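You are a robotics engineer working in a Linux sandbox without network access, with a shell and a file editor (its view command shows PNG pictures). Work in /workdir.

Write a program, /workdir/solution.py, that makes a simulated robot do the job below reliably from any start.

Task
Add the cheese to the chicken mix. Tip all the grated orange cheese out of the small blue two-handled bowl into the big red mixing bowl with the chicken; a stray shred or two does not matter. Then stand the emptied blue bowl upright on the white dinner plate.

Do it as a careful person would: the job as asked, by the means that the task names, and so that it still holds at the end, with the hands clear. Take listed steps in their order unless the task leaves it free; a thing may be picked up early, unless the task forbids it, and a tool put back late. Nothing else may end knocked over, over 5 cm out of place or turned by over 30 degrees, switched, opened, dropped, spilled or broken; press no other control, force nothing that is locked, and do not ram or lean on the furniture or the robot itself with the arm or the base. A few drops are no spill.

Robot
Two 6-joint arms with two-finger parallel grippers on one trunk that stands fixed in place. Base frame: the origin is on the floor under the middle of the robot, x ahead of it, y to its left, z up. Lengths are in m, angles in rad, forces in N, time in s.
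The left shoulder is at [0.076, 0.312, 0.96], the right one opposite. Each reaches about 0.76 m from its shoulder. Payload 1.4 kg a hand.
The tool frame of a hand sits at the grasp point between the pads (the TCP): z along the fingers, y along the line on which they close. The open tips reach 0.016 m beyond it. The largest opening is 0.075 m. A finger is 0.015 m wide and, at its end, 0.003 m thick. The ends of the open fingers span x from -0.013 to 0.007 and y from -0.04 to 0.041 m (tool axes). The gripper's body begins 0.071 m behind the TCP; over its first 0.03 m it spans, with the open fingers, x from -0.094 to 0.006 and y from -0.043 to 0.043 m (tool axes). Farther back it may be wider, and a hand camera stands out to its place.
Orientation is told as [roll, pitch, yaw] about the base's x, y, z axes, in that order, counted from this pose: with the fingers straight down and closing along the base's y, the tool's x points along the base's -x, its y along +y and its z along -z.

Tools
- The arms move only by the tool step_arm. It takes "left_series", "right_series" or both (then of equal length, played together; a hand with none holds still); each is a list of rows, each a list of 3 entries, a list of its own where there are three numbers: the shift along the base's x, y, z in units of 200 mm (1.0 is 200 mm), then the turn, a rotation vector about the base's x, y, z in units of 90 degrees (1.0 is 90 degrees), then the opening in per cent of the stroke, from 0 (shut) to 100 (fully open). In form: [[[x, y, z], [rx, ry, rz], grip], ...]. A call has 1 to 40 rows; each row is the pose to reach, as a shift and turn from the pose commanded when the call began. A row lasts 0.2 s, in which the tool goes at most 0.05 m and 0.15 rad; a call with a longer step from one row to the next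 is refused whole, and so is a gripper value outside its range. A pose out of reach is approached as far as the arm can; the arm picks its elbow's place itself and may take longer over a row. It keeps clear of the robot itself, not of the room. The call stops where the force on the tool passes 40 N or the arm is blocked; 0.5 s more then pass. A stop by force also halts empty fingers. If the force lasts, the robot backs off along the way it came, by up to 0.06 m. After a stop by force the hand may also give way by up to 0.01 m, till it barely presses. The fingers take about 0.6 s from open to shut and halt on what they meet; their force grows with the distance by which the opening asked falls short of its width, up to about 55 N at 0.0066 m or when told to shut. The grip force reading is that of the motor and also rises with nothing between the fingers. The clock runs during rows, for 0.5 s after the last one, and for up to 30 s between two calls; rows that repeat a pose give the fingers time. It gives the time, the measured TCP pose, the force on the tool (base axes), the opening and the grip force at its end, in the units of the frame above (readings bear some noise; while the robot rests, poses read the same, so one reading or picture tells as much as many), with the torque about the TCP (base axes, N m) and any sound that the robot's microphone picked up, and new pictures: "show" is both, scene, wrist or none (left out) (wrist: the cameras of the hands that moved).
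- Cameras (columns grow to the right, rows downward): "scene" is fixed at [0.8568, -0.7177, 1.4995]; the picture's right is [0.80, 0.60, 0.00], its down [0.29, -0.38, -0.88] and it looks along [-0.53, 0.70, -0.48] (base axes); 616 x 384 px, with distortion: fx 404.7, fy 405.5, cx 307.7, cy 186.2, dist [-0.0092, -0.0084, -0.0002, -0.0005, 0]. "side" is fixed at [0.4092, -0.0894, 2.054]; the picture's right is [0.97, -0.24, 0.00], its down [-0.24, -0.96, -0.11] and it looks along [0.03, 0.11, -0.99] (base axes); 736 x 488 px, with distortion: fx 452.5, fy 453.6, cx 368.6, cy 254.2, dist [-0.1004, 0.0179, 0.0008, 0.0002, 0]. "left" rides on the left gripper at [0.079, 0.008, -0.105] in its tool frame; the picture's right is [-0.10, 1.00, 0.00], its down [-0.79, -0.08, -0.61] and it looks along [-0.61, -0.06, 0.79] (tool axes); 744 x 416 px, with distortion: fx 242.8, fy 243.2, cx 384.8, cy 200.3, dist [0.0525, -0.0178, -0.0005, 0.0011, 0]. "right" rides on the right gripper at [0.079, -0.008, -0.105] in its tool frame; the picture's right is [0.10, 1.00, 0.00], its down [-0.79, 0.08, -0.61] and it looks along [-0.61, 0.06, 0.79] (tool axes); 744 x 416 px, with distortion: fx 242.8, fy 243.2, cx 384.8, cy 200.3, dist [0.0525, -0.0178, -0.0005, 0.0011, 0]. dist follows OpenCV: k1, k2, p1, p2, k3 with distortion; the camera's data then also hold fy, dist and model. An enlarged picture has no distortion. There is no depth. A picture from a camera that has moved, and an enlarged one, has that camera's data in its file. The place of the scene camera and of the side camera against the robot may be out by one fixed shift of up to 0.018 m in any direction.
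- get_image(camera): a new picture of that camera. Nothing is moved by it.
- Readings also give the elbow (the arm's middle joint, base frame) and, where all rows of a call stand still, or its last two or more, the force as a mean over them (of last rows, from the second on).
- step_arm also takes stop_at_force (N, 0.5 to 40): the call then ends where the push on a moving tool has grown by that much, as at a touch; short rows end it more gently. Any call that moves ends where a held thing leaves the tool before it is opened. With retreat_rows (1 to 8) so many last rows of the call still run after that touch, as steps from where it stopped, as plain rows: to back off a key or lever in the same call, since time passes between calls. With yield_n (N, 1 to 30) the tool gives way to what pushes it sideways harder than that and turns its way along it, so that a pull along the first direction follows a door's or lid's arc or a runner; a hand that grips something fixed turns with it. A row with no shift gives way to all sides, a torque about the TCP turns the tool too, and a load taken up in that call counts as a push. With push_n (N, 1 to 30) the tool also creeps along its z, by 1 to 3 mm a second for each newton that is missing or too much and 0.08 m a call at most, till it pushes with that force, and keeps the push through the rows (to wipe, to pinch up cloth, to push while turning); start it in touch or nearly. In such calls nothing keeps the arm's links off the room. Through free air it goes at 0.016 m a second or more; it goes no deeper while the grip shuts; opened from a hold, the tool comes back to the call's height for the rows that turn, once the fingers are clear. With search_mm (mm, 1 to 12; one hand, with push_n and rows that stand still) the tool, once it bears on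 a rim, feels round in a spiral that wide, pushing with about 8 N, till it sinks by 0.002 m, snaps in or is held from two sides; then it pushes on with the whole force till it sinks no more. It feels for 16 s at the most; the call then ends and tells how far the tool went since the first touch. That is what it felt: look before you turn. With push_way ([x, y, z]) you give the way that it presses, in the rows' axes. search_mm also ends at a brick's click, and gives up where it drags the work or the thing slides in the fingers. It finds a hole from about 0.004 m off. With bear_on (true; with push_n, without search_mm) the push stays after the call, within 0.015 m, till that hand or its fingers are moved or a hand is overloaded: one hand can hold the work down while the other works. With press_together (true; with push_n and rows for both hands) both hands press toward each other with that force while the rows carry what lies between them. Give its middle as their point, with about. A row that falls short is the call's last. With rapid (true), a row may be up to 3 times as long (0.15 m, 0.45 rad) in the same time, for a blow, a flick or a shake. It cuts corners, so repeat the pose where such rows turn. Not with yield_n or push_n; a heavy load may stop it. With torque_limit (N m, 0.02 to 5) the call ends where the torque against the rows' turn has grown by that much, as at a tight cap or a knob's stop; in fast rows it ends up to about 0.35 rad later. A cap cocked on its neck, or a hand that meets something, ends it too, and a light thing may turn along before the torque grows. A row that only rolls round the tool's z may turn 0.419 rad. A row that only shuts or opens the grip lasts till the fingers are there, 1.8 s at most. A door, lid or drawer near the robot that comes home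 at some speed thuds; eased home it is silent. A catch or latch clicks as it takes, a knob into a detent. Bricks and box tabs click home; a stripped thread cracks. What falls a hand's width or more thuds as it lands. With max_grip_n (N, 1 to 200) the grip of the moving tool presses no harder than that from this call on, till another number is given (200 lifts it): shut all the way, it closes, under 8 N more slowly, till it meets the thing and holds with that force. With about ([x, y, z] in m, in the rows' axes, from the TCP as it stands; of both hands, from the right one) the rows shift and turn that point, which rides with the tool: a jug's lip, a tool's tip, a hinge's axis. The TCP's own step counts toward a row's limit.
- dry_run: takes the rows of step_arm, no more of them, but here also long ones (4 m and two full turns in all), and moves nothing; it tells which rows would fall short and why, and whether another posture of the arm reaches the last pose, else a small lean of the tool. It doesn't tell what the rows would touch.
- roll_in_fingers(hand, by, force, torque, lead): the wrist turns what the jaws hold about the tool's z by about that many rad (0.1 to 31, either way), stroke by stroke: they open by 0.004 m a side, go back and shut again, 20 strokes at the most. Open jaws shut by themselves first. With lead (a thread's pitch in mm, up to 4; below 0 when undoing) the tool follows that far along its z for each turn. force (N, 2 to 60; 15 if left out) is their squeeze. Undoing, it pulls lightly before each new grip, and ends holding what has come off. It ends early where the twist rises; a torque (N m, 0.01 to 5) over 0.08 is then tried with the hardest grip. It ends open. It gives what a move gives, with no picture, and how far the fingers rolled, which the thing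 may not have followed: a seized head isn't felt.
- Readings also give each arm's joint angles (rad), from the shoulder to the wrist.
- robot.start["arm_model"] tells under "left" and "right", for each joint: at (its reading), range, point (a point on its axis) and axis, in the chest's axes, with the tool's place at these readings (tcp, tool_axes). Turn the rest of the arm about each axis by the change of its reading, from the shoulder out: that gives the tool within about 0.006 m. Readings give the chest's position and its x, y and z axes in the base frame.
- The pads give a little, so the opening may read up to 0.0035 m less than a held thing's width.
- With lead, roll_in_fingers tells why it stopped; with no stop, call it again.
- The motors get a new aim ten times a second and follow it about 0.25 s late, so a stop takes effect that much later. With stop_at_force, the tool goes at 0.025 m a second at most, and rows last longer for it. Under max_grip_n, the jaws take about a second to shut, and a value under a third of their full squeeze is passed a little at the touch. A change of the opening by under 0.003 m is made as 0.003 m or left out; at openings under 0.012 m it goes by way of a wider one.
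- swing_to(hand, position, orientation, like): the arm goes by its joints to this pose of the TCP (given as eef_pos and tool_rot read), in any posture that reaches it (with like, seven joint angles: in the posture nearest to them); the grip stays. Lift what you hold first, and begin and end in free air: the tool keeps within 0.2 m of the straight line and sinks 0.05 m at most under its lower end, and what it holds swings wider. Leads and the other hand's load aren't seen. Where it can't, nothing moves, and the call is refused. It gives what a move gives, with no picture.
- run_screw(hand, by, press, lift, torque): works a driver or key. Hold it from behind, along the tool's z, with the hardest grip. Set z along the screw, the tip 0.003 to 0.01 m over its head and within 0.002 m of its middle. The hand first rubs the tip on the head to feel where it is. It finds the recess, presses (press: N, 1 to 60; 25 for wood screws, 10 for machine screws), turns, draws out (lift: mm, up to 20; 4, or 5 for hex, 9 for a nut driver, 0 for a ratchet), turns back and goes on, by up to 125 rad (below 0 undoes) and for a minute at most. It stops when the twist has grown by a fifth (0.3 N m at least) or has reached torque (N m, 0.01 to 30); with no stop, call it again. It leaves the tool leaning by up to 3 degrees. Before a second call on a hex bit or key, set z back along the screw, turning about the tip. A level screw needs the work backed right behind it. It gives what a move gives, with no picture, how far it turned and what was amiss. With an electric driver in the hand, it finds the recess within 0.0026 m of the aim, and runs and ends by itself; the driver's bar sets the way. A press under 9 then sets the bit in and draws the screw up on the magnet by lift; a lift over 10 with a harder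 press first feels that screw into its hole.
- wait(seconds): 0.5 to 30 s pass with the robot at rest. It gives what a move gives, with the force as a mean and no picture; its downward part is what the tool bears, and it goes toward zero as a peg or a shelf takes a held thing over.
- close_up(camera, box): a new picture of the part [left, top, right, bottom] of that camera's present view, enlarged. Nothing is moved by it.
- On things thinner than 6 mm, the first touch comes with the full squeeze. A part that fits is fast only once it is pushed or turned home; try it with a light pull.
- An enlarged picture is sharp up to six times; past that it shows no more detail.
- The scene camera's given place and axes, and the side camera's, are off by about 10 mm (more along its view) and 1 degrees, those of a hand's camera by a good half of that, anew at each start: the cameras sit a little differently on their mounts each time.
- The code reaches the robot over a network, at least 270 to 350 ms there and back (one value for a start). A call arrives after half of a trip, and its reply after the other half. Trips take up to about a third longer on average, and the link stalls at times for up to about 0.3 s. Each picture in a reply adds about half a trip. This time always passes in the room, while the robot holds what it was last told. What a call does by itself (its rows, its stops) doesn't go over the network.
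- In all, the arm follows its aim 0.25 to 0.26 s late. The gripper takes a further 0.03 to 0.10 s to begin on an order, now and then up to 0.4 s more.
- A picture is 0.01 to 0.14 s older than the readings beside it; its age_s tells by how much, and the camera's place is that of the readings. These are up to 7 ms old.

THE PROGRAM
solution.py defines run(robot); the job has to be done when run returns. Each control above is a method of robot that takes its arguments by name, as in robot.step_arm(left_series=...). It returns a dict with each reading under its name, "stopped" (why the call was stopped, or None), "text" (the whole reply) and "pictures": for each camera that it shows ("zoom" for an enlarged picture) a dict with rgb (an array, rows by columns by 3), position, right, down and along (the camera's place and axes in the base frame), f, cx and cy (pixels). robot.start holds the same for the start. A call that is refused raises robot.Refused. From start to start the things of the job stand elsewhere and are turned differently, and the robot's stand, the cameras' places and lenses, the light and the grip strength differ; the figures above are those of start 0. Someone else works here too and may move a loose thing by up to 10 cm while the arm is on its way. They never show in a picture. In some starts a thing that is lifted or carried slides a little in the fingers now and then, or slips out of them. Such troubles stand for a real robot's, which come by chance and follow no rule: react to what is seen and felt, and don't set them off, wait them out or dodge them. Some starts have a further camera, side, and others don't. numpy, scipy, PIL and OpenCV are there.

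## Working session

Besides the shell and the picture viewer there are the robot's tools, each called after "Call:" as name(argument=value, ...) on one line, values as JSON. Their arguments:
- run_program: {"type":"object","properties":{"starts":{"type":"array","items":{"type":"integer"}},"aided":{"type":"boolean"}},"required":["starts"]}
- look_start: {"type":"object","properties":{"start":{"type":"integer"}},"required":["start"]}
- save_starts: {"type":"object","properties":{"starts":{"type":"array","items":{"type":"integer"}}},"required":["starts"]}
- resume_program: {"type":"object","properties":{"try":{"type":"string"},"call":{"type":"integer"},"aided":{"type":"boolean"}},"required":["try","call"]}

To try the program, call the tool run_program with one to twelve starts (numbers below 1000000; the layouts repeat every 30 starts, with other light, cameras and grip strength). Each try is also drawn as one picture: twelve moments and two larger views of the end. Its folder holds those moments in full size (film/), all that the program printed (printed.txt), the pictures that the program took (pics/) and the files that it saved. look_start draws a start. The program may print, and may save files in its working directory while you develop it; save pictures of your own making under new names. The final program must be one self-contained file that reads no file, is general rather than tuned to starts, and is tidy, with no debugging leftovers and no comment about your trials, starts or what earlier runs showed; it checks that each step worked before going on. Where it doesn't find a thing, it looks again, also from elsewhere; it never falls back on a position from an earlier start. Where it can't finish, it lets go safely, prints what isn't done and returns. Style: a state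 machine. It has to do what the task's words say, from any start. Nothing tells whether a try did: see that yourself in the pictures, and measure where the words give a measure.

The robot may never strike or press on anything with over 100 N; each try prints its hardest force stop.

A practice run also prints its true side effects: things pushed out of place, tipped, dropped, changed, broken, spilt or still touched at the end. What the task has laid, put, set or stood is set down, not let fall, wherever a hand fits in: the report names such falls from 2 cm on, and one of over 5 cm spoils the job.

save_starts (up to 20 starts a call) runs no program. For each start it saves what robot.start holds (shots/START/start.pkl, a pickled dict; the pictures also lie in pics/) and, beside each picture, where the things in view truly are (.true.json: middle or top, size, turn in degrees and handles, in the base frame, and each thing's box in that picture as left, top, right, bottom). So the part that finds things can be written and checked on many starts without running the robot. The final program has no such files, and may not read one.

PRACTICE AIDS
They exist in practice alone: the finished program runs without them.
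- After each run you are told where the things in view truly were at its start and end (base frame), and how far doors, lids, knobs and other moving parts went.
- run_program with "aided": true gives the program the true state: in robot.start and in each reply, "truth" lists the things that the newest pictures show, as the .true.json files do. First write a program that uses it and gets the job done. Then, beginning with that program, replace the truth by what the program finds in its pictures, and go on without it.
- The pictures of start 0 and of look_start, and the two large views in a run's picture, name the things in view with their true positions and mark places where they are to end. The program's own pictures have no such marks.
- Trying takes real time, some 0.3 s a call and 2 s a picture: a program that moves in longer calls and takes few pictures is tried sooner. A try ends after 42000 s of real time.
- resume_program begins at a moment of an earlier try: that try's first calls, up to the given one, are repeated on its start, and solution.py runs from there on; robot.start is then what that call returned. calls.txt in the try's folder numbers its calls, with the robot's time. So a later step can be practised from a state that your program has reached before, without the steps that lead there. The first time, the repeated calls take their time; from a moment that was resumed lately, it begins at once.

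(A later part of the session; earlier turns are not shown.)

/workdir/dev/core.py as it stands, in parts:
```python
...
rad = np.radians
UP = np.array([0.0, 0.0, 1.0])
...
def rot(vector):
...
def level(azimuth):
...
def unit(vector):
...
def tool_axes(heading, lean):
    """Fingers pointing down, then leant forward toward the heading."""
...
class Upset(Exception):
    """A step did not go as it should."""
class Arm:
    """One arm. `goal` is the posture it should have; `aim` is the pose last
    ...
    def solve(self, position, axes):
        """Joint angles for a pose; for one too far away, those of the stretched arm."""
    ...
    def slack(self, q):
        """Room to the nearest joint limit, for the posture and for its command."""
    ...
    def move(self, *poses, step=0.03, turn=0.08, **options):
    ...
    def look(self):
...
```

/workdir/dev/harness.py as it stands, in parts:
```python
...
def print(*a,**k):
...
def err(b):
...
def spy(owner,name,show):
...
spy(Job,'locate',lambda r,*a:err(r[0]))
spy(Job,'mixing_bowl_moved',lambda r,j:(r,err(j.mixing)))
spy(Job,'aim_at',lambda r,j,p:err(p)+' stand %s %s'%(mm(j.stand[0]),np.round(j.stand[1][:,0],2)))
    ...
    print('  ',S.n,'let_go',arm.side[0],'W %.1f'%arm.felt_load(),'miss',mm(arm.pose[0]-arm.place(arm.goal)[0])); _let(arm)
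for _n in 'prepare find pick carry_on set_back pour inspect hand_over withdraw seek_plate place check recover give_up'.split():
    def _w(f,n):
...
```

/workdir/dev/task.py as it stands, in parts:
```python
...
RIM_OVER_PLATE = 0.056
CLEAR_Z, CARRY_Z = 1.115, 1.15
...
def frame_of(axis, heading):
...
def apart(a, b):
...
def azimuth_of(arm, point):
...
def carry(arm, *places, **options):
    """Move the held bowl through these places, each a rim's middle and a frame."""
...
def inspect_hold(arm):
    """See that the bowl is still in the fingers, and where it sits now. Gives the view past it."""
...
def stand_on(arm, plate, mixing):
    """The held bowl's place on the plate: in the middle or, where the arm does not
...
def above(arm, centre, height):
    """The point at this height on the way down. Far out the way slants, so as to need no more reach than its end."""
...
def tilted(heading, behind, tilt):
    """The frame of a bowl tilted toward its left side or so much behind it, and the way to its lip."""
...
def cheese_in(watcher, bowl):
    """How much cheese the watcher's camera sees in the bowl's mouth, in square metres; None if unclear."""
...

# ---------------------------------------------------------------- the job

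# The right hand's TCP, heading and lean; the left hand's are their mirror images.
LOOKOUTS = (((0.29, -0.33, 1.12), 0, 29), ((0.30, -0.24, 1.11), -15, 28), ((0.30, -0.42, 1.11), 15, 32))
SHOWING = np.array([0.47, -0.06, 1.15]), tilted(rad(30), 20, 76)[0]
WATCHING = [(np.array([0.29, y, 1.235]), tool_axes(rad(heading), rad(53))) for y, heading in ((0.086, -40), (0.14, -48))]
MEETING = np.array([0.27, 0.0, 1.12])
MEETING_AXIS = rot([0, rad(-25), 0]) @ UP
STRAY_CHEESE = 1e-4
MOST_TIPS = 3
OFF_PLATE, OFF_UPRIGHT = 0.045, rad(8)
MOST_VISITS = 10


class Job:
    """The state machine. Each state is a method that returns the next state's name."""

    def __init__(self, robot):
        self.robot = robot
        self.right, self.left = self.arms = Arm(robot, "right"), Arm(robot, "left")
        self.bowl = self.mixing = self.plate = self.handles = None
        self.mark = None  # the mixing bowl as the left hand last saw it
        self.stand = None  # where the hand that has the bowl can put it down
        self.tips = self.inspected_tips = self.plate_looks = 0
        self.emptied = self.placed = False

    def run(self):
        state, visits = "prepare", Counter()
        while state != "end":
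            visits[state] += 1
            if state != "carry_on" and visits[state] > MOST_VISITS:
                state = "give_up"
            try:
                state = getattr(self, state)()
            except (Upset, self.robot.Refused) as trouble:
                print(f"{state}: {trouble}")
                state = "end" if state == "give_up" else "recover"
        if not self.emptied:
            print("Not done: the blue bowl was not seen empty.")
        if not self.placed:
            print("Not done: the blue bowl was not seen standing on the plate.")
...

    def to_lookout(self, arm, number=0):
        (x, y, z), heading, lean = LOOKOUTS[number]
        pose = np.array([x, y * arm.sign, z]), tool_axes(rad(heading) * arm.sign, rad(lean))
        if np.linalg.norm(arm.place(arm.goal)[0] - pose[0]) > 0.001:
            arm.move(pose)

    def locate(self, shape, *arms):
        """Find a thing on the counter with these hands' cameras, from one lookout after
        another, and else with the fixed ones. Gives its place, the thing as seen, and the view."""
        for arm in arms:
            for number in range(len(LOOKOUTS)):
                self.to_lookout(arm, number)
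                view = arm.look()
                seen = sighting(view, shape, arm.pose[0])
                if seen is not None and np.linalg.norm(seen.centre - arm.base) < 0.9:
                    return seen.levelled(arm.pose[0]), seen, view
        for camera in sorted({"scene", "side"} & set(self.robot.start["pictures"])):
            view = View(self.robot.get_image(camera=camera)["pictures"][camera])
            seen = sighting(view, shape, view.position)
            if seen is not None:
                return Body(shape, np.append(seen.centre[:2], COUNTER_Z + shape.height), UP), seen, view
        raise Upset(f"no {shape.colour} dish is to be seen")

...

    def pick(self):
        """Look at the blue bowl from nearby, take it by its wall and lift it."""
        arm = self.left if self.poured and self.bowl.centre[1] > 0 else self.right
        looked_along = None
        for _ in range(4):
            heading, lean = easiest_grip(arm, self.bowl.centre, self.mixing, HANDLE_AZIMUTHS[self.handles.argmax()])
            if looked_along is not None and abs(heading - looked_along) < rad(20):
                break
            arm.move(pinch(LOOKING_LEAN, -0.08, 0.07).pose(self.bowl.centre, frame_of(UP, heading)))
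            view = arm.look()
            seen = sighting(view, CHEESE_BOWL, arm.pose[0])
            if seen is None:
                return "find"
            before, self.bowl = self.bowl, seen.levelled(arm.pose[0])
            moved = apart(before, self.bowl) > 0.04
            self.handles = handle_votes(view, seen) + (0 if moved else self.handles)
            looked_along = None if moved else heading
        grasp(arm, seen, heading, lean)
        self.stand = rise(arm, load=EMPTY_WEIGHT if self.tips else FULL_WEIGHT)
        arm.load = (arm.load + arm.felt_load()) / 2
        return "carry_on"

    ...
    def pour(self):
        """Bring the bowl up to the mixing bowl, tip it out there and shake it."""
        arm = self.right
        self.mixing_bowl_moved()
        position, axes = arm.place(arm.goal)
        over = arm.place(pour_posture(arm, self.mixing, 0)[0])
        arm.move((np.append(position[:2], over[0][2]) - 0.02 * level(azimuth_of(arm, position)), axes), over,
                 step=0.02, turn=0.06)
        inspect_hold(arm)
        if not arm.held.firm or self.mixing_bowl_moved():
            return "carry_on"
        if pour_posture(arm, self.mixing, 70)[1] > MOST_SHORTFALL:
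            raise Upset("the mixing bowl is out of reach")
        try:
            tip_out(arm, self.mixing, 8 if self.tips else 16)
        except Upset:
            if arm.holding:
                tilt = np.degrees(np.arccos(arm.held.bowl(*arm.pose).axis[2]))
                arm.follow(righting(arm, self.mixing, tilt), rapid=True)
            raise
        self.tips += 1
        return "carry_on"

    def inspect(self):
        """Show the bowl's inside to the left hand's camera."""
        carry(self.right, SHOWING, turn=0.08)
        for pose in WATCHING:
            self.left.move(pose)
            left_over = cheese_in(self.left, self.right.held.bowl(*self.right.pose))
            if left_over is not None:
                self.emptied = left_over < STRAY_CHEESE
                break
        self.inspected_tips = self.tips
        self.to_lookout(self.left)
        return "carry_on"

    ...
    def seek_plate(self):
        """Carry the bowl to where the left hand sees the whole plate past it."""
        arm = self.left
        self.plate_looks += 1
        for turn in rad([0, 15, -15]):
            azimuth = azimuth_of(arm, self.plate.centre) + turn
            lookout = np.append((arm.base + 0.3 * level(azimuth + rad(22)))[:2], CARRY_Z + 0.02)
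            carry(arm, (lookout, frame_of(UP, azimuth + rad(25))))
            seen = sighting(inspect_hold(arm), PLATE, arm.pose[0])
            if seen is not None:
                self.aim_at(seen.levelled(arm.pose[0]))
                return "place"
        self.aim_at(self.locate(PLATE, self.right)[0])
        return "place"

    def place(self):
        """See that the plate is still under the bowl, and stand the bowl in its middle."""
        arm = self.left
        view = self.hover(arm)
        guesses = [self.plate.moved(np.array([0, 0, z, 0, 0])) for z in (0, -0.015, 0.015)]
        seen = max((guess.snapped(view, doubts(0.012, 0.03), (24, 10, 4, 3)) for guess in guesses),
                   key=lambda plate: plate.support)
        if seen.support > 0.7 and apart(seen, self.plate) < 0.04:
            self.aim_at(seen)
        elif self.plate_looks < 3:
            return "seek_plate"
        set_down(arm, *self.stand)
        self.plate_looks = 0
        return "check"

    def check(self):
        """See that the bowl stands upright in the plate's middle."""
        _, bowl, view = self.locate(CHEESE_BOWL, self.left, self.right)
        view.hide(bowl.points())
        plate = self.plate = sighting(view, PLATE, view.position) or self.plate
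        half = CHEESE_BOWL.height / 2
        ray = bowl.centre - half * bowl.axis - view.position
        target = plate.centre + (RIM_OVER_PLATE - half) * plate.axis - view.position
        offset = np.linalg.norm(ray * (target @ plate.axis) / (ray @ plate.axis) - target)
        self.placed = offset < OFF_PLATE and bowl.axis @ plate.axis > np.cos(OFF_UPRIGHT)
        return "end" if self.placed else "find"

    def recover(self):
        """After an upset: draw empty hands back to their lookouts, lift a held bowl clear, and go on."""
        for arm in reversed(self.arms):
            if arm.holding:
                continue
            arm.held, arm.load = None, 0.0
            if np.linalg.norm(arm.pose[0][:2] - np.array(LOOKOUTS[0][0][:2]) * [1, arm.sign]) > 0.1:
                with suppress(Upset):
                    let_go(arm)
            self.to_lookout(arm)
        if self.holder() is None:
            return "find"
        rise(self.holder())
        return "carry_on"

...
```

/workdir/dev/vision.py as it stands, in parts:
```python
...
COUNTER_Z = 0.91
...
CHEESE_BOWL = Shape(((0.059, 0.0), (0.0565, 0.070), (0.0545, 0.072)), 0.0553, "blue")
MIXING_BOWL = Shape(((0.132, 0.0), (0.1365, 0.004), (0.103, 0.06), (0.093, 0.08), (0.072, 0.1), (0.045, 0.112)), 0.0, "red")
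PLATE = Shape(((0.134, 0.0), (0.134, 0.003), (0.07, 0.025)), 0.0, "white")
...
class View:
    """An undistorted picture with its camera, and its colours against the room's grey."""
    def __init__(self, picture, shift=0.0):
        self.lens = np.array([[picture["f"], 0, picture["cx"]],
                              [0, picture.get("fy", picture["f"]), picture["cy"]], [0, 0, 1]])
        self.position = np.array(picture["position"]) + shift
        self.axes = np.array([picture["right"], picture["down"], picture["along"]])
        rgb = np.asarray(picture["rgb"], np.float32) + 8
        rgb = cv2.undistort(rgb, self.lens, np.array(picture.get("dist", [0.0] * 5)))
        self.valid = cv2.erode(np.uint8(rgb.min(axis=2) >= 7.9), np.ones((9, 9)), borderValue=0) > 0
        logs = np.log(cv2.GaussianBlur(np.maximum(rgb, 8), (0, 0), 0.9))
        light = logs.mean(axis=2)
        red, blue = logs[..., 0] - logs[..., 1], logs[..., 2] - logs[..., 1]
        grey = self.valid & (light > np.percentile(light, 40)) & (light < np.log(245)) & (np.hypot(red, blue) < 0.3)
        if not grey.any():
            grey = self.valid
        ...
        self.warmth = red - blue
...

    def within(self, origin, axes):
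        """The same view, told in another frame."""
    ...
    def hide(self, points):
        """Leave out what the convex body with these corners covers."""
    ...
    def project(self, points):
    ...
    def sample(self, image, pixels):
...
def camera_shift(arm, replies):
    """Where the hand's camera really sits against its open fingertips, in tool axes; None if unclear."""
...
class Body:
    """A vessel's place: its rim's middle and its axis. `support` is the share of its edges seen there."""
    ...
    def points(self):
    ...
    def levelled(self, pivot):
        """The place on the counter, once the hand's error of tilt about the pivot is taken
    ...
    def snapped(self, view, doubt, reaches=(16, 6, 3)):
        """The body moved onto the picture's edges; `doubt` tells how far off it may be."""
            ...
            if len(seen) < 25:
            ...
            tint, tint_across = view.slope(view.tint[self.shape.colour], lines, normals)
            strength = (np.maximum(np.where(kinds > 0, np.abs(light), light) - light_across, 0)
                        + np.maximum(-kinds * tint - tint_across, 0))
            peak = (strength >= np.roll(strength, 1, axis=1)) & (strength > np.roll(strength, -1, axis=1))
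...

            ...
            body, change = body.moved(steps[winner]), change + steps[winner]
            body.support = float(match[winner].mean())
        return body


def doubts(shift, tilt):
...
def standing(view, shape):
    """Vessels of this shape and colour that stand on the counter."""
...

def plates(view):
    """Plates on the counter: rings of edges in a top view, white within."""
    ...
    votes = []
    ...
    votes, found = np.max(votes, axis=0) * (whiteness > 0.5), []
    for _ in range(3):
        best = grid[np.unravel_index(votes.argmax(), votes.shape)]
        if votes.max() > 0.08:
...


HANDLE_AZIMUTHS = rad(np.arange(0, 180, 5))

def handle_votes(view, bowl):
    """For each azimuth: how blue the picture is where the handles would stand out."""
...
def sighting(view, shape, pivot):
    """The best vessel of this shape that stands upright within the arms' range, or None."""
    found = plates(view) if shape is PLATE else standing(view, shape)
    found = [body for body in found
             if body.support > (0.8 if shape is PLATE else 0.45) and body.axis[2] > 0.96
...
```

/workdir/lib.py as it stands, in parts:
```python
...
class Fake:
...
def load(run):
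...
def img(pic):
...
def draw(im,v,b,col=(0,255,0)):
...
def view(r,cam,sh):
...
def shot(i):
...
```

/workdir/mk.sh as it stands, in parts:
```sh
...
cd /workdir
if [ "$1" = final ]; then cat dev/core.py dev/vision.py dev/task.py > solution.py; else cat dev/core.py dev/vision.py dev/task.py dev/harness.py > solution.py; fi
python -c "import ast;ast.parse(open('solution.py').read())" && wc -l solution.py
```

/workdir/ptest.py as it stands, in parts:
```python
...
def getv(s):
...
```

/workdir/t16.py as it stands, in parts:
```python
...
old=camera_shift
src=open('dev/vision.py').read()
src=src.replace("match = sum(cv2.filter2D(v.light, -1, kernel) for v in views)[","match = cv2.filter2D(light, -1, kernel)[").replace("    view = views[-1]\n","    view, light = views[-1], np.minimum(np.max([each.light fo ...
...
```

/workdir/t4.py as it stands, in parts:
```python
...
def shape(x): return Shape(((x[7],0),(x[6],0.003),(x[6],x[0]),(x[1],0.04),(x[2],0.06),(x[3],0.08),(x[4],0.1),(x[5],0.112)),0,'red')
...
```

```bash
cd /workdir; python - <<'E'
s=open('dev/vision.py').read()
a=s.index('def plates(view)'); b=s.index('HANDLE_AZIMUTHS =')
s=s[:a]+'''def plates(view, pivot, pitch):
    """Plates on the counter, which may seem pitched so far about the pivot: rings
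    of edges in a top view, white within."""
    cell, turn = 0.004, rot(unit(view.axes[0] * [1, 1, 0]) * pitch)
    grid = np.stack(np.meshgrid(np.arange(0.2, 0.95, cell), np.arange(-0.3, 0.75, cell), [COUNTER_Z + PLATE.height]), axis=-1)
    grid = pivot + (grid[:, :, 0] - pivot) @ turn.T
    pixels = view.project(grid)
    seen = cv2.erode(view.sample(view.valid, pixels), np.ones((5, 5))) > 0.99
    light = cv2.GaussianBlur(view.sample(view.light, pixels), (0, 0), 0.7)
    edge = (cv2.Sobel(light, -1, 1, 0) + 1j * cv2.Sobel(light, -1, 0, 1)) / 8
    edge = seen * edge / np.hypot(np.abs(edge), 0.015)
    white = np.float32(seen & (light > -0.35) & (view.sample(sum(view.tint.values()), pixels) < 0.2))
    span = np.arange(-42, 43) * cell
    offset = span + 1j * span[:, None]
    disc = np.float32(np.abs(offset) < 0.11)
    whiteness = cv2.filter2D(white, -1, disc) / (cv2.filter2D(np.float32(seen), -1, disc) + 0.1 * disc.sum())
    votes = []
    for radius in np.arange(0.118, 0.155, 0.008):
        ring = -np.exp(-0.5 * ((np.abs(offset) - radius) / 0.005) ** 2 + 1j * np.angle(offset))
        ring /= np.abs(ring).sum()
        votes.append(sum(cv2.filter2D(np.float32(part(edge)), -1, np.float32(part(ring))) for part in (np.real, np.imag)))
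    votes, found = np.max(votes, axis=0) * (whiteness > 0.5), []
    for _ in range(2):
        best = grid[np.unravel_index(votes.argmax(), votes.shape)]
        if votes.max() > 0.08:
            found.append(Body(PLATE, best, turn @ UP).snapped(view, doubts(0.025, 0.04)))
        votes[np.linalg.norm(grid - best, axis=2) < 0.08] = 0
    return [plate for plate in found if plain_brim(view, plate)]


def plain_brim(view, plate):
    """Whether a fair part of the plate's brim is in view, and evenly white."""
    brim = view.project(np.array([plate.ring(0.122, 0.002), plate.ring(0.108, 0.005)]))
    seen = view.sample(view.valid, brim) > 0.99
    light, tint = (view.sample(image, brim)[seen] for image in (view.light, sum(view.tint.values())))
    DBG.append((seen.mean(), np.mean((tint > 0.2) | (light < np.percentile(light, 75) - 0.3)) if seen.any() else 1, plate))
    return seen.mean() > 0.4 and np.mean((tint > 0.2) | (light < np.percentile(light, 75) - 0.3)) < 0.2


DBG=[]
'''+s[b:]
s=s.replace("""    found = plates(view) if shape is PLATE else standing(view, shape)
""","""    if shape is PLATE:
        found = [plate for pitch in rad([0, -5, 5]) for plate in plates(view, pivot, pitch)]
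    else:
        found = standing(view, shape)
""")
s=s.replace("""            strength = (np.maximum(np.where(kinds > 0, np.abs(light), light) - light_across, 0)
""","""            contrast = -light if self.shape is PLATE else np.where(kinds > 0, np.abs(light), light)
            strength = (np.maximum(contrast - light_across, 0)
""").replace("""(np.maximum(contrast - light_across, 0)
                        + np.maximum(-kinds * tint - tint_across, 0))""","np.maximum(contrast - light_across, 0) + np.maximum(-kinds * tint - tint_across, 0)")
open('dev/vision.py','w').write(s)
E
time python ptest.py f
```

```text
free 119 found 94 err med 8 max 203 sup [0.81 0.89 0.95] t 0.31
   missed [('017_start4:3:r', 0.58), ('018_start1:3:r', 0.58), ('018_start1:15:r', 0.57), ('018_start1:22:r', 0.58), ('019_start1:3:r', 0.58), ('019_start13:3:r', 0.61), ('019_start13:59:r', 0.59), ('020_start13:3:r', 0.65), ('020_start13:12:r', 0.65), ('020_start13:82:r', 0.64), ('020_start13:86:r', 1.0), ('020_start13:181:r', 0.62), ('020_start13:185:r', 1.0), ('020_start13:225:r', 0.67)]
   bad [('018_start22:3:r', 0.53, [36.0, 28.0, -6.0], 0.92), ('019_start10:3:r', 0.68, [40.0, 8.0, -2.0], 0.82), ('020_start12:3:r', 0.71, [24.0, 114.0, -15.0], 0.87), ('020_start12:58:r', 0.72, [-55.0, -10.0, 5.0], 0.87), ('020_start13:11:l', 0.94, [-19.0, -38.0, -5.0], 0.96), ('020_start13:16:r', 1.0, [201.0, 29.0, 22.0], 0.81)]
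   false [('018_start1:3:r', [0.69, 0.23, 0.97], 0.85), ('018_start1:15:r', [0.69, 0.24, 0.97], 0.87), ('018_start1:22:r', [0.79, 0.31, 0.94], 0.85), ('019_start1:3:r', [0.78, 0.31, 0.94], 0.83), ('020_start12:58:r', [0.78, 0.38, 0.99], 0.81), ('020_start13:84:r', [0.69, 0.26, 0.96], 0.83), ('020_start13:86:r', [0.73, 0.26, 1.0], 0.84), ('020_start13:185:r', [0.73, 0.26, 1.0], 0.82)]
held 39 found 28 err med 7 max 18 sup [0.9  0.91 0.94] t 0.33
   missed [('020_start13:77:l', 0.6), ('020_start13:125:l', 0.62), ('020_start13:166:l', 0.7), ('020_start13:177:l', 0.61), ('020_start13:220:l', 0.65)]
   bad []
   false []
on 29 found 21 err med 6 max 34 sup [0.88 0.93 0.96] t 0.33
   missed [('017_start4:134:r', 0.58), ('017_start4:200:r', 0.58), ('019_start11:79:l', 0.67), ('019_start19:100:l', 0.78), ('019_start9:117:l', 0.75), ('020_start13:98:r', 0.65), ('020_start13:197:r', 0.66), ('020_start13:241:r', 0.64)]
   bad []
   false []
scene 30 found 23 err med 20 max 41 sup [0.84 0.89 0.95] t 0.28
   missed [('shot0:scene', 1.0), ('shot1:scene', 1.0), ('shot3:scene', 1.0), ('shot6:scene', 1.0), ('shot10:scene', 1.0), ('shot11:scene', 1.0), ('shot16:scene', 1.0)]
   bad [('shot18:scene', 1.0, [37.0, -17.0, 14.0], 0.97)]
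   false []
side 30 found 29 err med 19 max 31 sup [0.87 0.9  0.97] t 0.30
   missed [('shot11:side', 1.0)]
   bad []
   false []
real	1m29.640s
user	2m53.134s
sys	0m1.157s
```

```bash
cd /workdir; cat > t22.py <<'E'
import sys; sys.argv=sys.argv[:1]
exec(open('ptest.py').read().split("if __name__")[0])
R=pickle.load(open('pres.pkl','rb'))
rows=[]
for s,r in zip(S,R):
    if s['name'].endswith(':r') or s['kind'] in('scene','side'): continue
    if r[0] and s['kind']=='free' and len(rows)>400: continue
    DBG.clear(); v=getv(s); sighting(v,PLATE,s['pivot'])
    good=[d for d in DBG if np.linalg.norm((d[2].levelled(s['pivot']).centre-s['true'])[:2])<0.05]
    bad=[d for d in DBG if np.linalg.norm((d[2].levelled(s['pivot']).centre-s['true'])[:2])>0.1]
    g=max(good,key=lambda d:d[2].support,default=None); b=max(bad,key=lambda d:d[2].support,default=None)
    f=lambda d:'-' if d is None else 'seen %.2f odd %.2f sup %.2f'%(d[0],d[1],d[2].support)
    if not r[0] or g is None or g[1]>0.1 or (b and b[2].support>0.72): print(s['name'],s['kind'],'%.2f'%s['vis'],'FOUND' if r[0] else 'miss',f(g),'| bad',f(b))
E
python t22.py
```

```text
017_start4:45:l free 1.00 FOUND seen 1.00 odd 0.00 sup 0.96 | bad seen 0.64 odd 0.03 sup 0.77
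017_start4:127:l on 1.00 FOUND seen 0.77 odd 0.00 sup 0.95 | bad seen 0.62 odd 0.06 sup 0.73
019_start11:79:l on 0.67 miss - | bad seen 0.86 odd 0.06 sup 0.59
019_start19:100:l on 0.78 miss - | bad seen 0.92 odd 0.01 sup 0.62
019_start9:117:l on 0.75 miss - | bad seen 0.90 odd 0.01 sup 0.66
020_start13:77:l held 0.60 miss - | bad seen 0.62 odd 0.01 sup 0.61
020_start13:79:l held 0.54 miss - | bad seen 1.00 odd 0.01 sup 0.59
020_start13:81:l held 0.44 miss - | bad seen 1.00 odd 0.30 sup 0.45
020_start13:96:l on 0.93 FOUND seen 0.75 odd 0.00 sup 0.97 | bad seen 0.56 odd 0.22 sup 0.82
020_start13:125:l held 0.62 miss - | bad seen 1.00 odd 0.38 sup 0.26
020_start13:166:l held 0.70 miss - | bad seen 1.00 odd 0.01 sup 0.60
020_start13:168:l held 0.33 miss - | bad seen 1.00 odd 0.12 sup 0.52
020_start13:175:l held 0.47 miss - | bad seen 1.00 odd 0.29 sup 0.28
020_start13:177:l held 0.61 miss - | bad seen 1.00 odd 0.01 sup 0.59
020_start13:195:l on 0.93 FOUND seen 0.76 odd 0.00 sup 0.97 | bad seen 0.58 odd 0.24 sup 0.81
020_start13:220:l held 0.65 miss - | bad seen 1.00 odd 0.41 sup 0.27
020_start13:222:l held 0.53 miss - | bad seen 1.00 odd 0.01 sup 0.56
020_start16:9:l free 0.96 miss seen 0.92 odd 0.04 sup 0.75 | bad seen 1.00 odd 0.47 sup 0.29
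020_start16:14:l free 0.96 miss seen 0.92 odd 0.03 sup 0.58 | bad seen 0.78 odd 0.62 sup 0.39
```

```bash
cd /workdir; cat > t23.py <<'E'
import sys; names=sys.argv[1:]; sys.argv=sys.argv[:1]
exec(open('ptest.py').read().split("if __name__")[0])
ims=[]
for n in names:
    s=[s for s in S if s['name']==n][0]; DBG.clear(); v=getv(s); sighting(v,PLATE,s['pivot']); im=img(s['pic']); im[~v.valid]//=2
    for d in DBG:
        if d[2].support>0.55: draw(im,v,d[2],(0,255,0) if d[2].support>0.8 else (0,0,255))
    print(n,[(np.round(d[2].centre*1000).tolist(),np.round(np.degrees(d[2].axis[:2])).tolist(),round(d[2].support,2)) for d in DBG],s['true'])
    ims.append(im[:300])
cv2.imwrite('view/a.png',np.vstack([np.hstack(ims[:2]),np.hstack(ims[2:])]))
E
python t23.py 020_start16:9:l 020_start16:14:l 019_start19:100:l 020_start13:96:l; head -14 runs/020_start16/detail.txt
```

```text
020_start16:9:l [([587.0, 228.0, 969.0], [-5.0, -1.0], 0.75), ([880.0, 490.0, 913.0], [2.0, -3.0], 0.23), ([587.0, 228.0, 969.0], [-5.0, -1.0], 0.75), ([663.0, 321.0, 954.0], [-5.0, -0.0], 0.24), ([613.0, 228.0, 929.0], [5.0, -0.0], 0.5), ([559.0, -25.0, 928.0], [5.0, 2.0], 0.29)] [0.574  0.254  0.9345]
020_start16:14:l [([520.0, -202.0, 958.0], [1.0, 8.0], 0.39), ([584.0, 246.0, 968.0], [-4.0, -3.0], 0.55), ([583.0, 246.0, 972.0], [-6.0, -3.0], 0.58), ([529.0, -179.0, 966.0], [-7.0, 2.0], 0.34), ([665.0, 524.0, 918.0], [5.0, -2.0], 0.21), ([620.0, 233.0, 921.0], [4.0, -3.0], 0.48)] [0.574  0.254  0.9345]
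019_start19:100:l [([854.0, 451.0, 923.0], [5.0, -2.0], 0.61), ([663.0, 141.0, 932.0], [-0.0, -3.0], 0.17), ([790.0, 418.0, 973.0], [-4.0, 3.0], 0.59), ([792.0, 18.0, 975.0], [1.0, 1.0], 0.38), ([889.0, 450.0, 905.0], [5.0, -0.0], 0.62), ([703.0, 110.0, 899.0], [5.0, -1.0], 0.18)] [0.487  0.336  0.9345]
020_start13:96:l [([487.0, 197.0, 901.0], [6.0, -2.0], 0.97), ([758.0, 322.0, 933.0], [2.0, -1.0], 0.82), ([476.0, 203.0, 940.0], [-4.0, 1.0], 0.45), ([650.0, -307.0, 964.0], [1.0, -5.0], 0.48), ([487.0, 197.0, 901.0], [6.0, -2.0], 0.97), ([627.0, 69.0, 938.0], [2.0, -3.0], 0.41)] [0.52   0.22   0.9345]
== 0 prepare t 0
   3 camera_shift [ 9  0 -5]
   6 camera_shift [ 7 -2  0]
== 6 find t 12
   7 sighting None
   9 sighting None
   11 sighting white at [577 267 954] ax [-5. -6.] sup 0.87 err [ 4 14 19]
   11 locate white at [563 255 943] ax [-5. -6.] sup 0.87 err [-10   2   9]
   12 sighting red at [ 695  -63 1036] ax [ 2. -6.] sup 0.58 err [22 22 14]
   12 locate red at [ 697  -71 1024] ax [ 2. -6.] sup 0.58 err [25 15  3]
   14 sighting red at [ 659 -108 1036] ax [-5. -3.] sup 0.83 err [ -6 -24  14]
   15 sighting blue at [ 606 -375  974] ax [-3. -2.] sup 0.85 err [34  7 -8]
   15 locate blue at [ 602 -379  968] ax [-3. -2.] sup 0.85 err [ 30   3 -14]
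== 15 pick t 27
```

View /workdir/view/a.png

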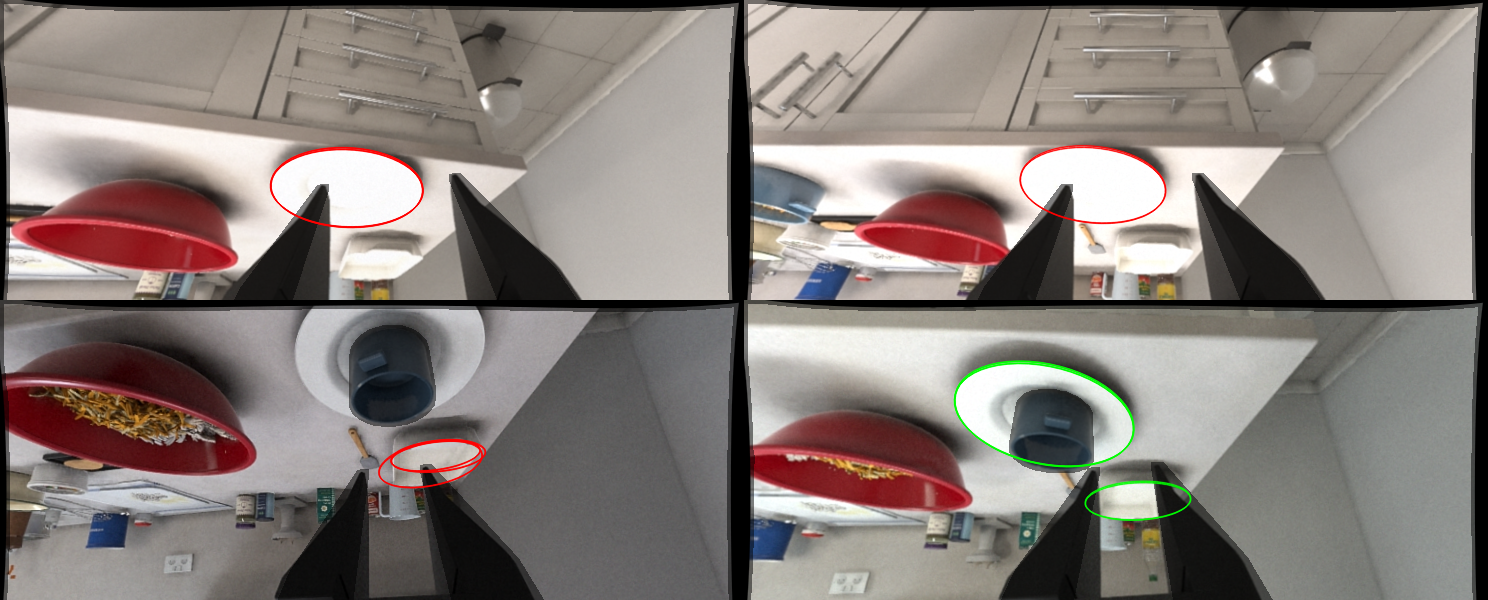

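```bash
cd /workdir; cat > t24.py <<'E'
import sys; sys.argv=sys.argv[:1]
exec(open('ptest.py').read().split("if __name__")[0])
for n in ('020_start16:14:l','020_start16:9:l'):
    s=[s for s in S if s['name']==n][0]; DBG.clear(); v=getv(s); sighting(v,PLATE,s['pivot']); im=img(s['pic'])
    b=max(DBG,key=lambda d:d[2].support)[2]
    for r in (0.12,0.148):
        px=v.project(b.ring(r))[::4]; print(r,[tuple(im[int(y),int(x)].tolist()) for x,y in px][::2])
s=[s for s in S if s['name']=='019_start19:100:l'][0]; v=getv(s); px=v.project(Body(PLATE,s['true'],UP).ring(0.1))[::6,None]
print(v.sample(v.light,px).T,v.sample(sum(v.tint.values()),px).T,v.sample(v.valid,px).T)
E
python t24.py
```

```text
0.12 [(255, 255, 255), (255, 255, 255), (252, 253, 253), (255, 254, 255), (254, 254, 255), (254, 254, 254), (255, 255, 255), (255, 255, 255), (64, 69, 71)]
0.148 [(251, 255, 254), (239, 248, 255), (227, 234, 243), (111, 116, 124), (100, 109, 120), (175, 185, 198), (247, 254, 255), (229, 236, 248), (60, 65, 67)]
0.12 [(251, 249, 250), (253, 251, 250), (250, 249, 249), (252, 251, 251), (254, 253, 253), (255, 254, 254), (253, 252, 253), (253, 252, 253), (43, 46, 49)]
0.148 [(231, 238, 245), (228, 237, 244), (227, 233, 240), (178, 186, 195), (101, 108, 119), (137, 147, 159), (221, 227, 236), (227, 232, 242), (46, 49, 53)]
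[[-0.5927 -0.4658  0.3694  0.3145  0.273   0.2069 -0.067   0.0969  0.2792  0.3884  0.3971 -0.88  ]] [[0.2708 0.35   0.0326 0.0149 0.0065 0.0162 0.0558 0.0427 0.0183 0.0245 0.0228 0.35  ]] [[0. 0. 1. 1. 1. 1. 1. 1. 1. 1. 1. 0.]]
```

```bash
cd /workdir; python - <<'E'
def sub(path,pairs):
    s=open(path).read()
    for a,b in pairs:
        assert s.count(a)==1,(path,a,s.count(a))
        s=s.replace(a,b)
    open(path,'w').write(s)
sub('dev/vision.py',[
("        red, blue = logs[..., 0]","        self.glare = cv2.erode(np.uint8(light > np.log(243)), np.ones((5, 5)))\n        red, blue = logs[..., 0]"),
("            body.support = float(match[winner].mean())\n","            body.support = float(np.maximum(match[winner], 0.7 * view.sample(view.glare, pixels[:, None])[:, 0]).mean())\n"),
("    for _ in range(2):\n        best = grid","    for _ in range(3):\n        best = grid"),
("    return seen.mean() > 0.4 and np.mean((tint > 0.2) | (light < np.percentile(light, 75) - 0.3)) < 0.2","    return seen.mean() > 0.5 and np.mean((tint > 0.2) | (light < np.percentile(light, 75) - 0.3)) < 0.15"),
])
E
python - <<'E'
import pickle
S=pickle.load(open('/workdir/pset.pkl','rb')); S=[s for s in S if not s['name'].endswith(':r')]; pickle.dump(S,open('/workdir/pset.pkl','wb'))
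E
time python ptest.py f; python t22.py
```

```text
free 75 found 74 err med 6 max 42 sup [0.81 0.93 0.95] t 0.38
   missed [('020_start16:9:l', 0.96)]
   bad [('020_start13:11:l', 0.94, [-19.0, -38.0, -5.0], 0.96)]
   false []
held 32 found 21 err med 6 max 35 sup [0.87 0.9  0.94] t 0.35
   missed [('020_start13:77:l', 0.6), ('020_start13:125:l', 0.62), ('020_start13:177:l', 0.61), ('020_start13:220:l', 0.65)]
   bad []
   false []
on 24 found 23 err med 6 max 34 sup [0.88 0.93 0.96] t 0.37
   missed [('019_start11:79:l', 0.67)]
   bad []
   false []
scene 30 found 23 err med 20 max 41 sup [0.84 0.9  0.95] t 0.31
   missed [('shot0:scene', 1.0), ('shot1:scene', 1.0), ('shot3:scene', 1.0), ('shot6:scene', 1.0), ('shot10:scene', 1.0), ('shot11:scene', 1.0), ('shot16:scene', 1.0)]
   bad [('shot18:scene', 1.0, [37.0, -17.0, 14.0], 0.97)]
   false []
side 30 found 29 err med 19 max 31 sup [0.87 0.9  0.97] t 0.35
   missed [('shot11:side', 1.0)]
   bad []
   false []
017_start4:42:l free 1.00 FOUND seen 1.00 odd 0.00 sup 0.96 | bad seen 0.65 odd 0.03 sup 0.79
017_start4:45:l free 1.00 FOUND seen 1.00 odd 0.00 sup 0.96 | bad seen 0.64 odd 0.03 sup 0.77
017_start4:127:l on 1.00 FOUND seen 0.77 odd 0.00 sup 0.95 | bad seen 0.62 odd 0.06 sup 0.73
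019_start11:70:l held 0.44 miss seen 0.49 odd 0.00 sup 0.92 | bad seen 1.00 odd 0.47 sup 0.27
019_start11:79:l on 0.67 miss - | bad seen 0.86 odd 0.06 sup 0.59
019_start21:6:l free 1.00 FOUND seen 1.00 odd 0.00 sup 0.97 | bad seen 1.00 odd 0.00 sup 0.73
020_start11:68:l held 0.39 miss seen 0.43 odd 0.00 sup 0.93 | bad seen 1.00 odd 0.06 sup 0.27
020_start13:77:l held 0.60 miss - | bad seen 0.62 odd 0.01 sup 0.61
020_start13:79:l held 0.54 miss - | bad seen 1.00 odd 0.06 sup 0.61
020_start13:81:l held 0.44 miss - | bad seen 1.00 odd 0.30 sup 0.48
020_start13:96:l on 0.93 FOUND seen 0.75 odd 0.00 sup 0.97 | bad seen 0.56 odd 0.22 sup 0.82
020_start13:125:l held 0.62 miss - | bad seen 1.00 odd 0.08 sup 0.36
020_start13:168:l held 0.33 miss - | bad seen 1.00 odd 0.12 sup 0.52
020_start13:175:l held 0.47 miss - | bad seen 1.00 odd 0.09 sup 0.34
020_start13:177:l held 0.61 miss - | bad seen 1.00 odd 0.01 sup 0.59
020_start13:195:l on 0.93 FOUND seen 0.76 odd 0.00 sup 0.97 | bad seen 0.58 odd 0.24 sup 0.81
020_start13:220:l held 0.65 miss - | bad seen 0.55 odd 0.04 sup 0.61
020_start13:222:l held 0.53 miss - | bad seen 1.00 odd 0.04 sup 0.60
020_start16:9:l free 0.96 miss seen 0.92 odd 0.04 sup 0.80 | bad seen 1.00 odd 0.28 sup 0.52
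020_start6:6:l free 0.94 FOUND seen 0.92 odd 0.02 sup 0.93 | bad seen 1.00 odd 0.15 sup 0.74
020_start6:32:l free 0.94 FOUND seen 0.92 odd 0.02 sup 0.96 | bad seen 1.00 odd 0.15 sup 0.76
real	1m18.175s
user	2m28.576s
sys	0m0.784s
```

```bash
cd /workdir; python - <<'E'
s=open('dev/vision.py').read()
s=''.join(l for l in s.splitlines(True) if 'DBG' not in l)
s=s.replace("< 0.15\n\n\nHANDLE","< 0.15\n\n\nHANDLE")
open('dev/vision.py','w').write(s)
s=open('dev/task.py').read()
a=s.index('# ---------------------------------------------------------------- the job')
job='''# ---------------------------------------------------------------- the job

LOOKOUT_HEADINGS = rad([0, 20, -20])
LOOKOUT_REACH = 0.23
SHOWING = np.array([0.47, -0.06, 1.15]), tilted(rad(30), 20, 76)[0]
WATCHING = [(np.array([0.29, y, 1.235]), tool_axes(rad(heading), rad(53))) for y, heading in ((0.086, -40), (0.14, -48))]
MEETING = np.array([0.27, 0.0, 1.12])
MEETING_AXIS = rot([0, rad(-25), 0]) @ UP
SHRED = 1.2e-4  # how large one looks in the glossy bowl, in square metres
LET_STAY = (0, 0.25 * SHRED, 1.25 * SHRED, np.inf)  # after so many tips
OFF_PLATE, OFF_UPRIGHT = 0.045, rad(8)
MOST_VISITS, MOST_PLACINGS = 10, 3


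def lookout(arm, heading=0.0, reach=LOOKOUT_REACH):
    """A pose that is clear of all things and from which the hand's camera overlooks the counter."""
    lean = np.interp(reach, (0.3, 0.42), rad([29, 40]))
    return arm.base + reach * level(heading) + 0.16 * UP, tool_axes(heading, lean)


def to_lookout(arm, *where, **options):
    pose = lookout(arm, *where)
    if np.linalg.norm(arm.place(arm.goal)[0] - pose[0]) > 0.001:
        arm.move(pose, **options)


def stands_on(bowl, plate, view):
    """Whether the bowl is upright and near the plate's middle."""
    half = CHEESE_BOWL.height / 2
    ray = bowl.centre - half * bowl.axis - view.position
    target = plate.centre + (RIM_OVER_PLATE - half) * plate.axis - view.position
    offset = np.linalg.norm(ray * (target @ plate.axis) / (ray @ plate.axis) - target)
    return offset < OFF_PLATE and bowl.axis @ plate.axis > np.cos(OFF_UPRIGHT)


class Job:
    """The state machine. Each state is a method that returns the next state's name."""

    def __init__(self, robot):
        self.robot = robot
        self.right, self.left = self.arms = Arm(robot, "right"), Arm(robot, "left")
        self.bowl = self.mixing = self.plate = self.handles = None
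        self.mark = None  # the mixing bowl as the left hand last saw it
        self.stand = None  # where the hand that has the bowl can put it down
        self.tips = self.inspected_tips = self.plate_looks = self.placings = 0
        self.left_over, self.placed = np.inf, False

    def run(self):
        state, visits = "prepare", Counter()
        while state != "end":
            visits[state] += 1
            if state != "carry_on" and visits[state] > MOST_VISITS:
                state = "give_up"
            try:
                state = getattr(self, state)()
            except (Upset, self.robot.Refused) as trouble:
                print(f"{state}: {trouble}")
                state = "end" if state == "give_up" else "recover"
        if self.left_over > 2 * SHRED:
            print("Not done: the blue bowl was not seen empty.")
        if not self.placed:
            print("Not done: the blue bowl was not seen standing on the plate.")

    # -- helpers

    @property
    def poured(self):
        return self.left_over <= LET_STAY[self.inspected_tips]

    def holder(self):
        return next((arm for arm in self.arms if arm.holding), None)

    def locate(self, shape, *arms):
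        """Find a thing on the counter with these hands' cameras, from one lookout after
        another, and else with the fixed ones. Gives its place, the thing as seen, and the view."""
        for arm in arms:
            for heading in LOOKOUT_HEADINGS:
                to_lookout(arm, heading * arm.sign)
                view = arm.look()
                seen = sighting(view, shape, arm.pose[0])
                if seen is not None and np.linalg.norm(seen.centre - arm.base) < 0.9:
                    return seen.levelled(arm.pose[0]), seen, view
            to_lookout(arm)
        for camera in sorted({"scene", "side"} & set(self.robot.start["pictures"])):
            view = View(self.robot.get_image(camera=camera)["pictures"][camera])
            seen = sighting(view, shape, view.position)
            if seen is not None:
                return Body(shape, np.append(seen.centre[:2], COUNTER_Z + shape.height), UP), seen, view
        raise Upset(f"no {shape.colour} dish is to be seen")

    def sight_mixing_bowl(self, arm, *where):
        """The mixing bowl's place as this hand sees it from a lookout, or None."""
        to_lookout(arm, *where)
        seen = sighting(arm.look(), MIXING_BOWL, arm.pose[0])
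        return seen and seen.levelled(arm.pose[0])

    def mixing_bowl_moved(self):
        """Tell whether the mixing bowl has moved, and follow it. Only the change is taken
        from the left hand, since the two hands' errors differ."""
        seen = self.sight_mixing_bowl(self.left)
        if seen is None or apart(seen, self.mark) < 0.02:
            return False
        self.mixing = Body(MIXING_BOWL, self.mixing.centre + (seen.centre - self.mark.centre) * [1, 1, 0], UP)
        self.mark = seen
        return True

    def aim_at(self, plate):
        """Make this plate's middle the place for the bowl in the left hand."""
        self.plate, self.stand = plate, stand_on(self.left, plate, self.mixing)

    def hover(self, arm):
        """Bring the bowl over its stand from above, and give the view from there."""
        centre, frame = self.stand
        carry(arm, (above(arm, centre, 0.15), frame), (above(arm, centre, 0.06), frame))
        return inspect_hold(arm)

    # -- states

    def prepare(self):
        """Raise both hands over the counter's edge and find how their cameras sit."""
        for arm in self.arms:
            _, y, z = arm.pose[0]
            arm.move(([0.24, y, max(z, 1.0) - 0.01], tool_axes(0, rad(10))),
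                     ([0.26, arm.base[1], 1.06], tool_axes(0, rad(30))), lookout(arm))
            arm.look()
            shift = camera_shift(arm, [self.robot.start, arm.reply])
            arm.camera_shift = np.zeros(3) if shift is None else shift
        return "survey"

    def survey(self):
        """Find the plate and the mixing bowl, and look at that from nearby with the hand that is to pour."""
        arm = self.right
        self.plate = self.locate(PLATE, self.left)[0]
        far = self.locate(MIXING_BOWL, *self.arms)[0]
        reach = np.clip(np.linalg.norm(far.centre - arm.base) - 0.22, LOOKOUT_REACH, 0.42)
        self.mixing = self.sight_mixing_bowl(arm, azimuth_of(arm, far.centre), reach) or far
        self.mark = self.sight_mixing_bowl(self.left) or self.mixing
        return "find"

    def find(self):
        """Find the blue bowl, and how its handles lie."""
        if self.mark is None:
            return "survey"
        self.bowl, seen, view = self.locate(CHEESE_BOWL, *(self.arms[::-1] if self.placings else self.arms))
        self.handles = handle_votes(view, seen)
        return "pick"

'''
b=s.index('    def pick(self):')
s=s[:a]+job+s[b:]
def sub(a,b):
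    global s
    assert s.count(a)==1,(a,s.count(a)); s=s.replace(a,b)
s=s.replace("self.to_lookout(","to_lookout(")
sub("8 if self.tips else 16","8 if self.tips else 12")
sub("""        for pose in WATCHING:
            self.left.move(pose)
            left_over = cheese_in(self.left, self.right.held.bowl(*self.right.pose))
            if left_over is not None:
                self.emptied = left_over < STRAY_CHEESE
                break
""","""        for pose in WATCHING:
            self.left.move(pose)
            seen = cheese_in(self.left, self.right.held.bowl(*self.right.pose))
            if seen is not None:
                self.left_over = seen
                break
""")
sub("""        for turn in rad([0, 15, -15]):
            azimuth = azimuth_of(arm, self.plate.centre) + turn
            lookout = np.append((arm.base + 0.3 * level(azimuth + rad(22)))[:2], CARRY_Z + 0.02)
            carry(arm, (lookout, frame_of(UP, azimuth + rad(25))))
""","""        for turn in rad([25, 40, 10]):
            to_lookout(arm, azimuth_of(arm, self.plate.centre) + turn, step=0.02, turn=0.06)
""")
sub("self.aim_at(self.locate(PLATE, self.right)[0])","self.aim_at(self.locate(PLATE)[0])")
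sub("if seen.support > 0.7 and apart","if seen.support > 0.75 and apart")
sub("""        self.plate_looks = 0
        return "check"
""","""        self.plate_looks, self.placings = 0, self.placings + 1
        return "check"
""")
a=s.index('    def check(self):'); b=s.index('    def recover(self):')
s=s[:a]+'''    def check(self):
        """See that the bowl stands upright in the plate's middle."""
        arm = self.left
        for heading in LOOKOUT_HEADINGS:
            to_lookout(arm, heading * arm.sign)
            view = arm.look()
            bowl = sighting(view, CHEESE_BOWL, arm.pose[0])
            if bowl is None:
                continue
            view.hide(bowl.points())
            under = Body(PLATE, bowl.centre - RIM_OVER_PLATE * bowl.axis, bowl.axis)
            plate = sighting(view, PLATE, arm.pose[0]) or under.snapped(view, doubts(0.02, 0.04))
            if plate.support > 0.75:
                self.placed = stands_on(bowl, plate, view)
                break
        return "end" if self.placed or self.placings >= MOST_PLACINGS else "find"

'''+s[b:]
sub("if np.linalg.norm(arm.pose[0][:2] - np.array(LOOKOUTS[0][0][:2]) * [1, arm.sign]) > 0.1:","if np.linalg.norm(arm.pose[0] - lookout(arm)[0]) > 0.1:")
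open('dev/task.py','w').write(s)
s=open('dev/harness.py').read()
sub("'prepare find pick","'prepare survey find pick")
sub("spy(Job,'mixing_bowl_moved'","spy(Job,'sight_mixing_bowl',lambda r,j,a,*w:a.side[0]+' '+err(r))\nspy(None,'stands_on',lambda r,b,p,v:(r,err(b),err(p)))\nspy(Job,'mixing_bowl_moved'")
open('dev/harness.py','w').write(s)
E
./mk.sh; grep -n -B3 -A6 "def plain_brim" dev/vision.py | tail -4; grep -n -B4 "^HANDLE_AZ" dev/vision.py; python - <<'E'
exec(open('/workdir/lib.py').read()); exec(open('/workdir/dev/task.py').read())
s,_=shot(0); A=Arm(Fake(s),'right')
for r in (0.23,0.27,0.3,0.34,0.38,0.42): q=A.solve(*lookout(A,0.4,r)); print(r,round(A.slack(q),2),q.round(2))
E
```

```text
1221 solution.py
303-    seen = view.sample(view.valid, brim) > 0.99
304-    light, tint = (view.sample(image, brim)[seen] for image in (view.light, sum(view.tint.values())))
305-    return seen.mean() > 0.5 and np.mean((tint > 0.2) | (light < np.percentile(light, 75) - 0.3)) < 0.15
306-
304-    light, tint = (view.sample(image, brim)[seen] for image in (view.light, sum(view.tint.values())))
305-    return seen.mean() > 0.5 and np.mean((tint > 0.2) | (light < np.percentile(light, 75) - 0.3)) < 0.15
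306-
307-
308:HANDLE_AZIMUTHS = rad(np.arange(0, 180, 5))
0.23 0.11 [ 0.4  -0.3   1.53  1.41  1.57  0.  ]
0.27 0.15 [ 0.4  -0.17  1.43  1.37  1.57  0.  ]
0.3 0.16 [ 0.4  -0.06  1.34  1.36  1.57 -0.  ]
0.34 0.25 [0.4  0.03 1.28 1.27 1.57 0.  ]
0.38 0.34 [ 0.4   0.11  1.21  1.18  1.57 -0.  ]
0.42 0.42 [ 0.4   0.21  1.13  1.1   1.57 -0.  ]
```

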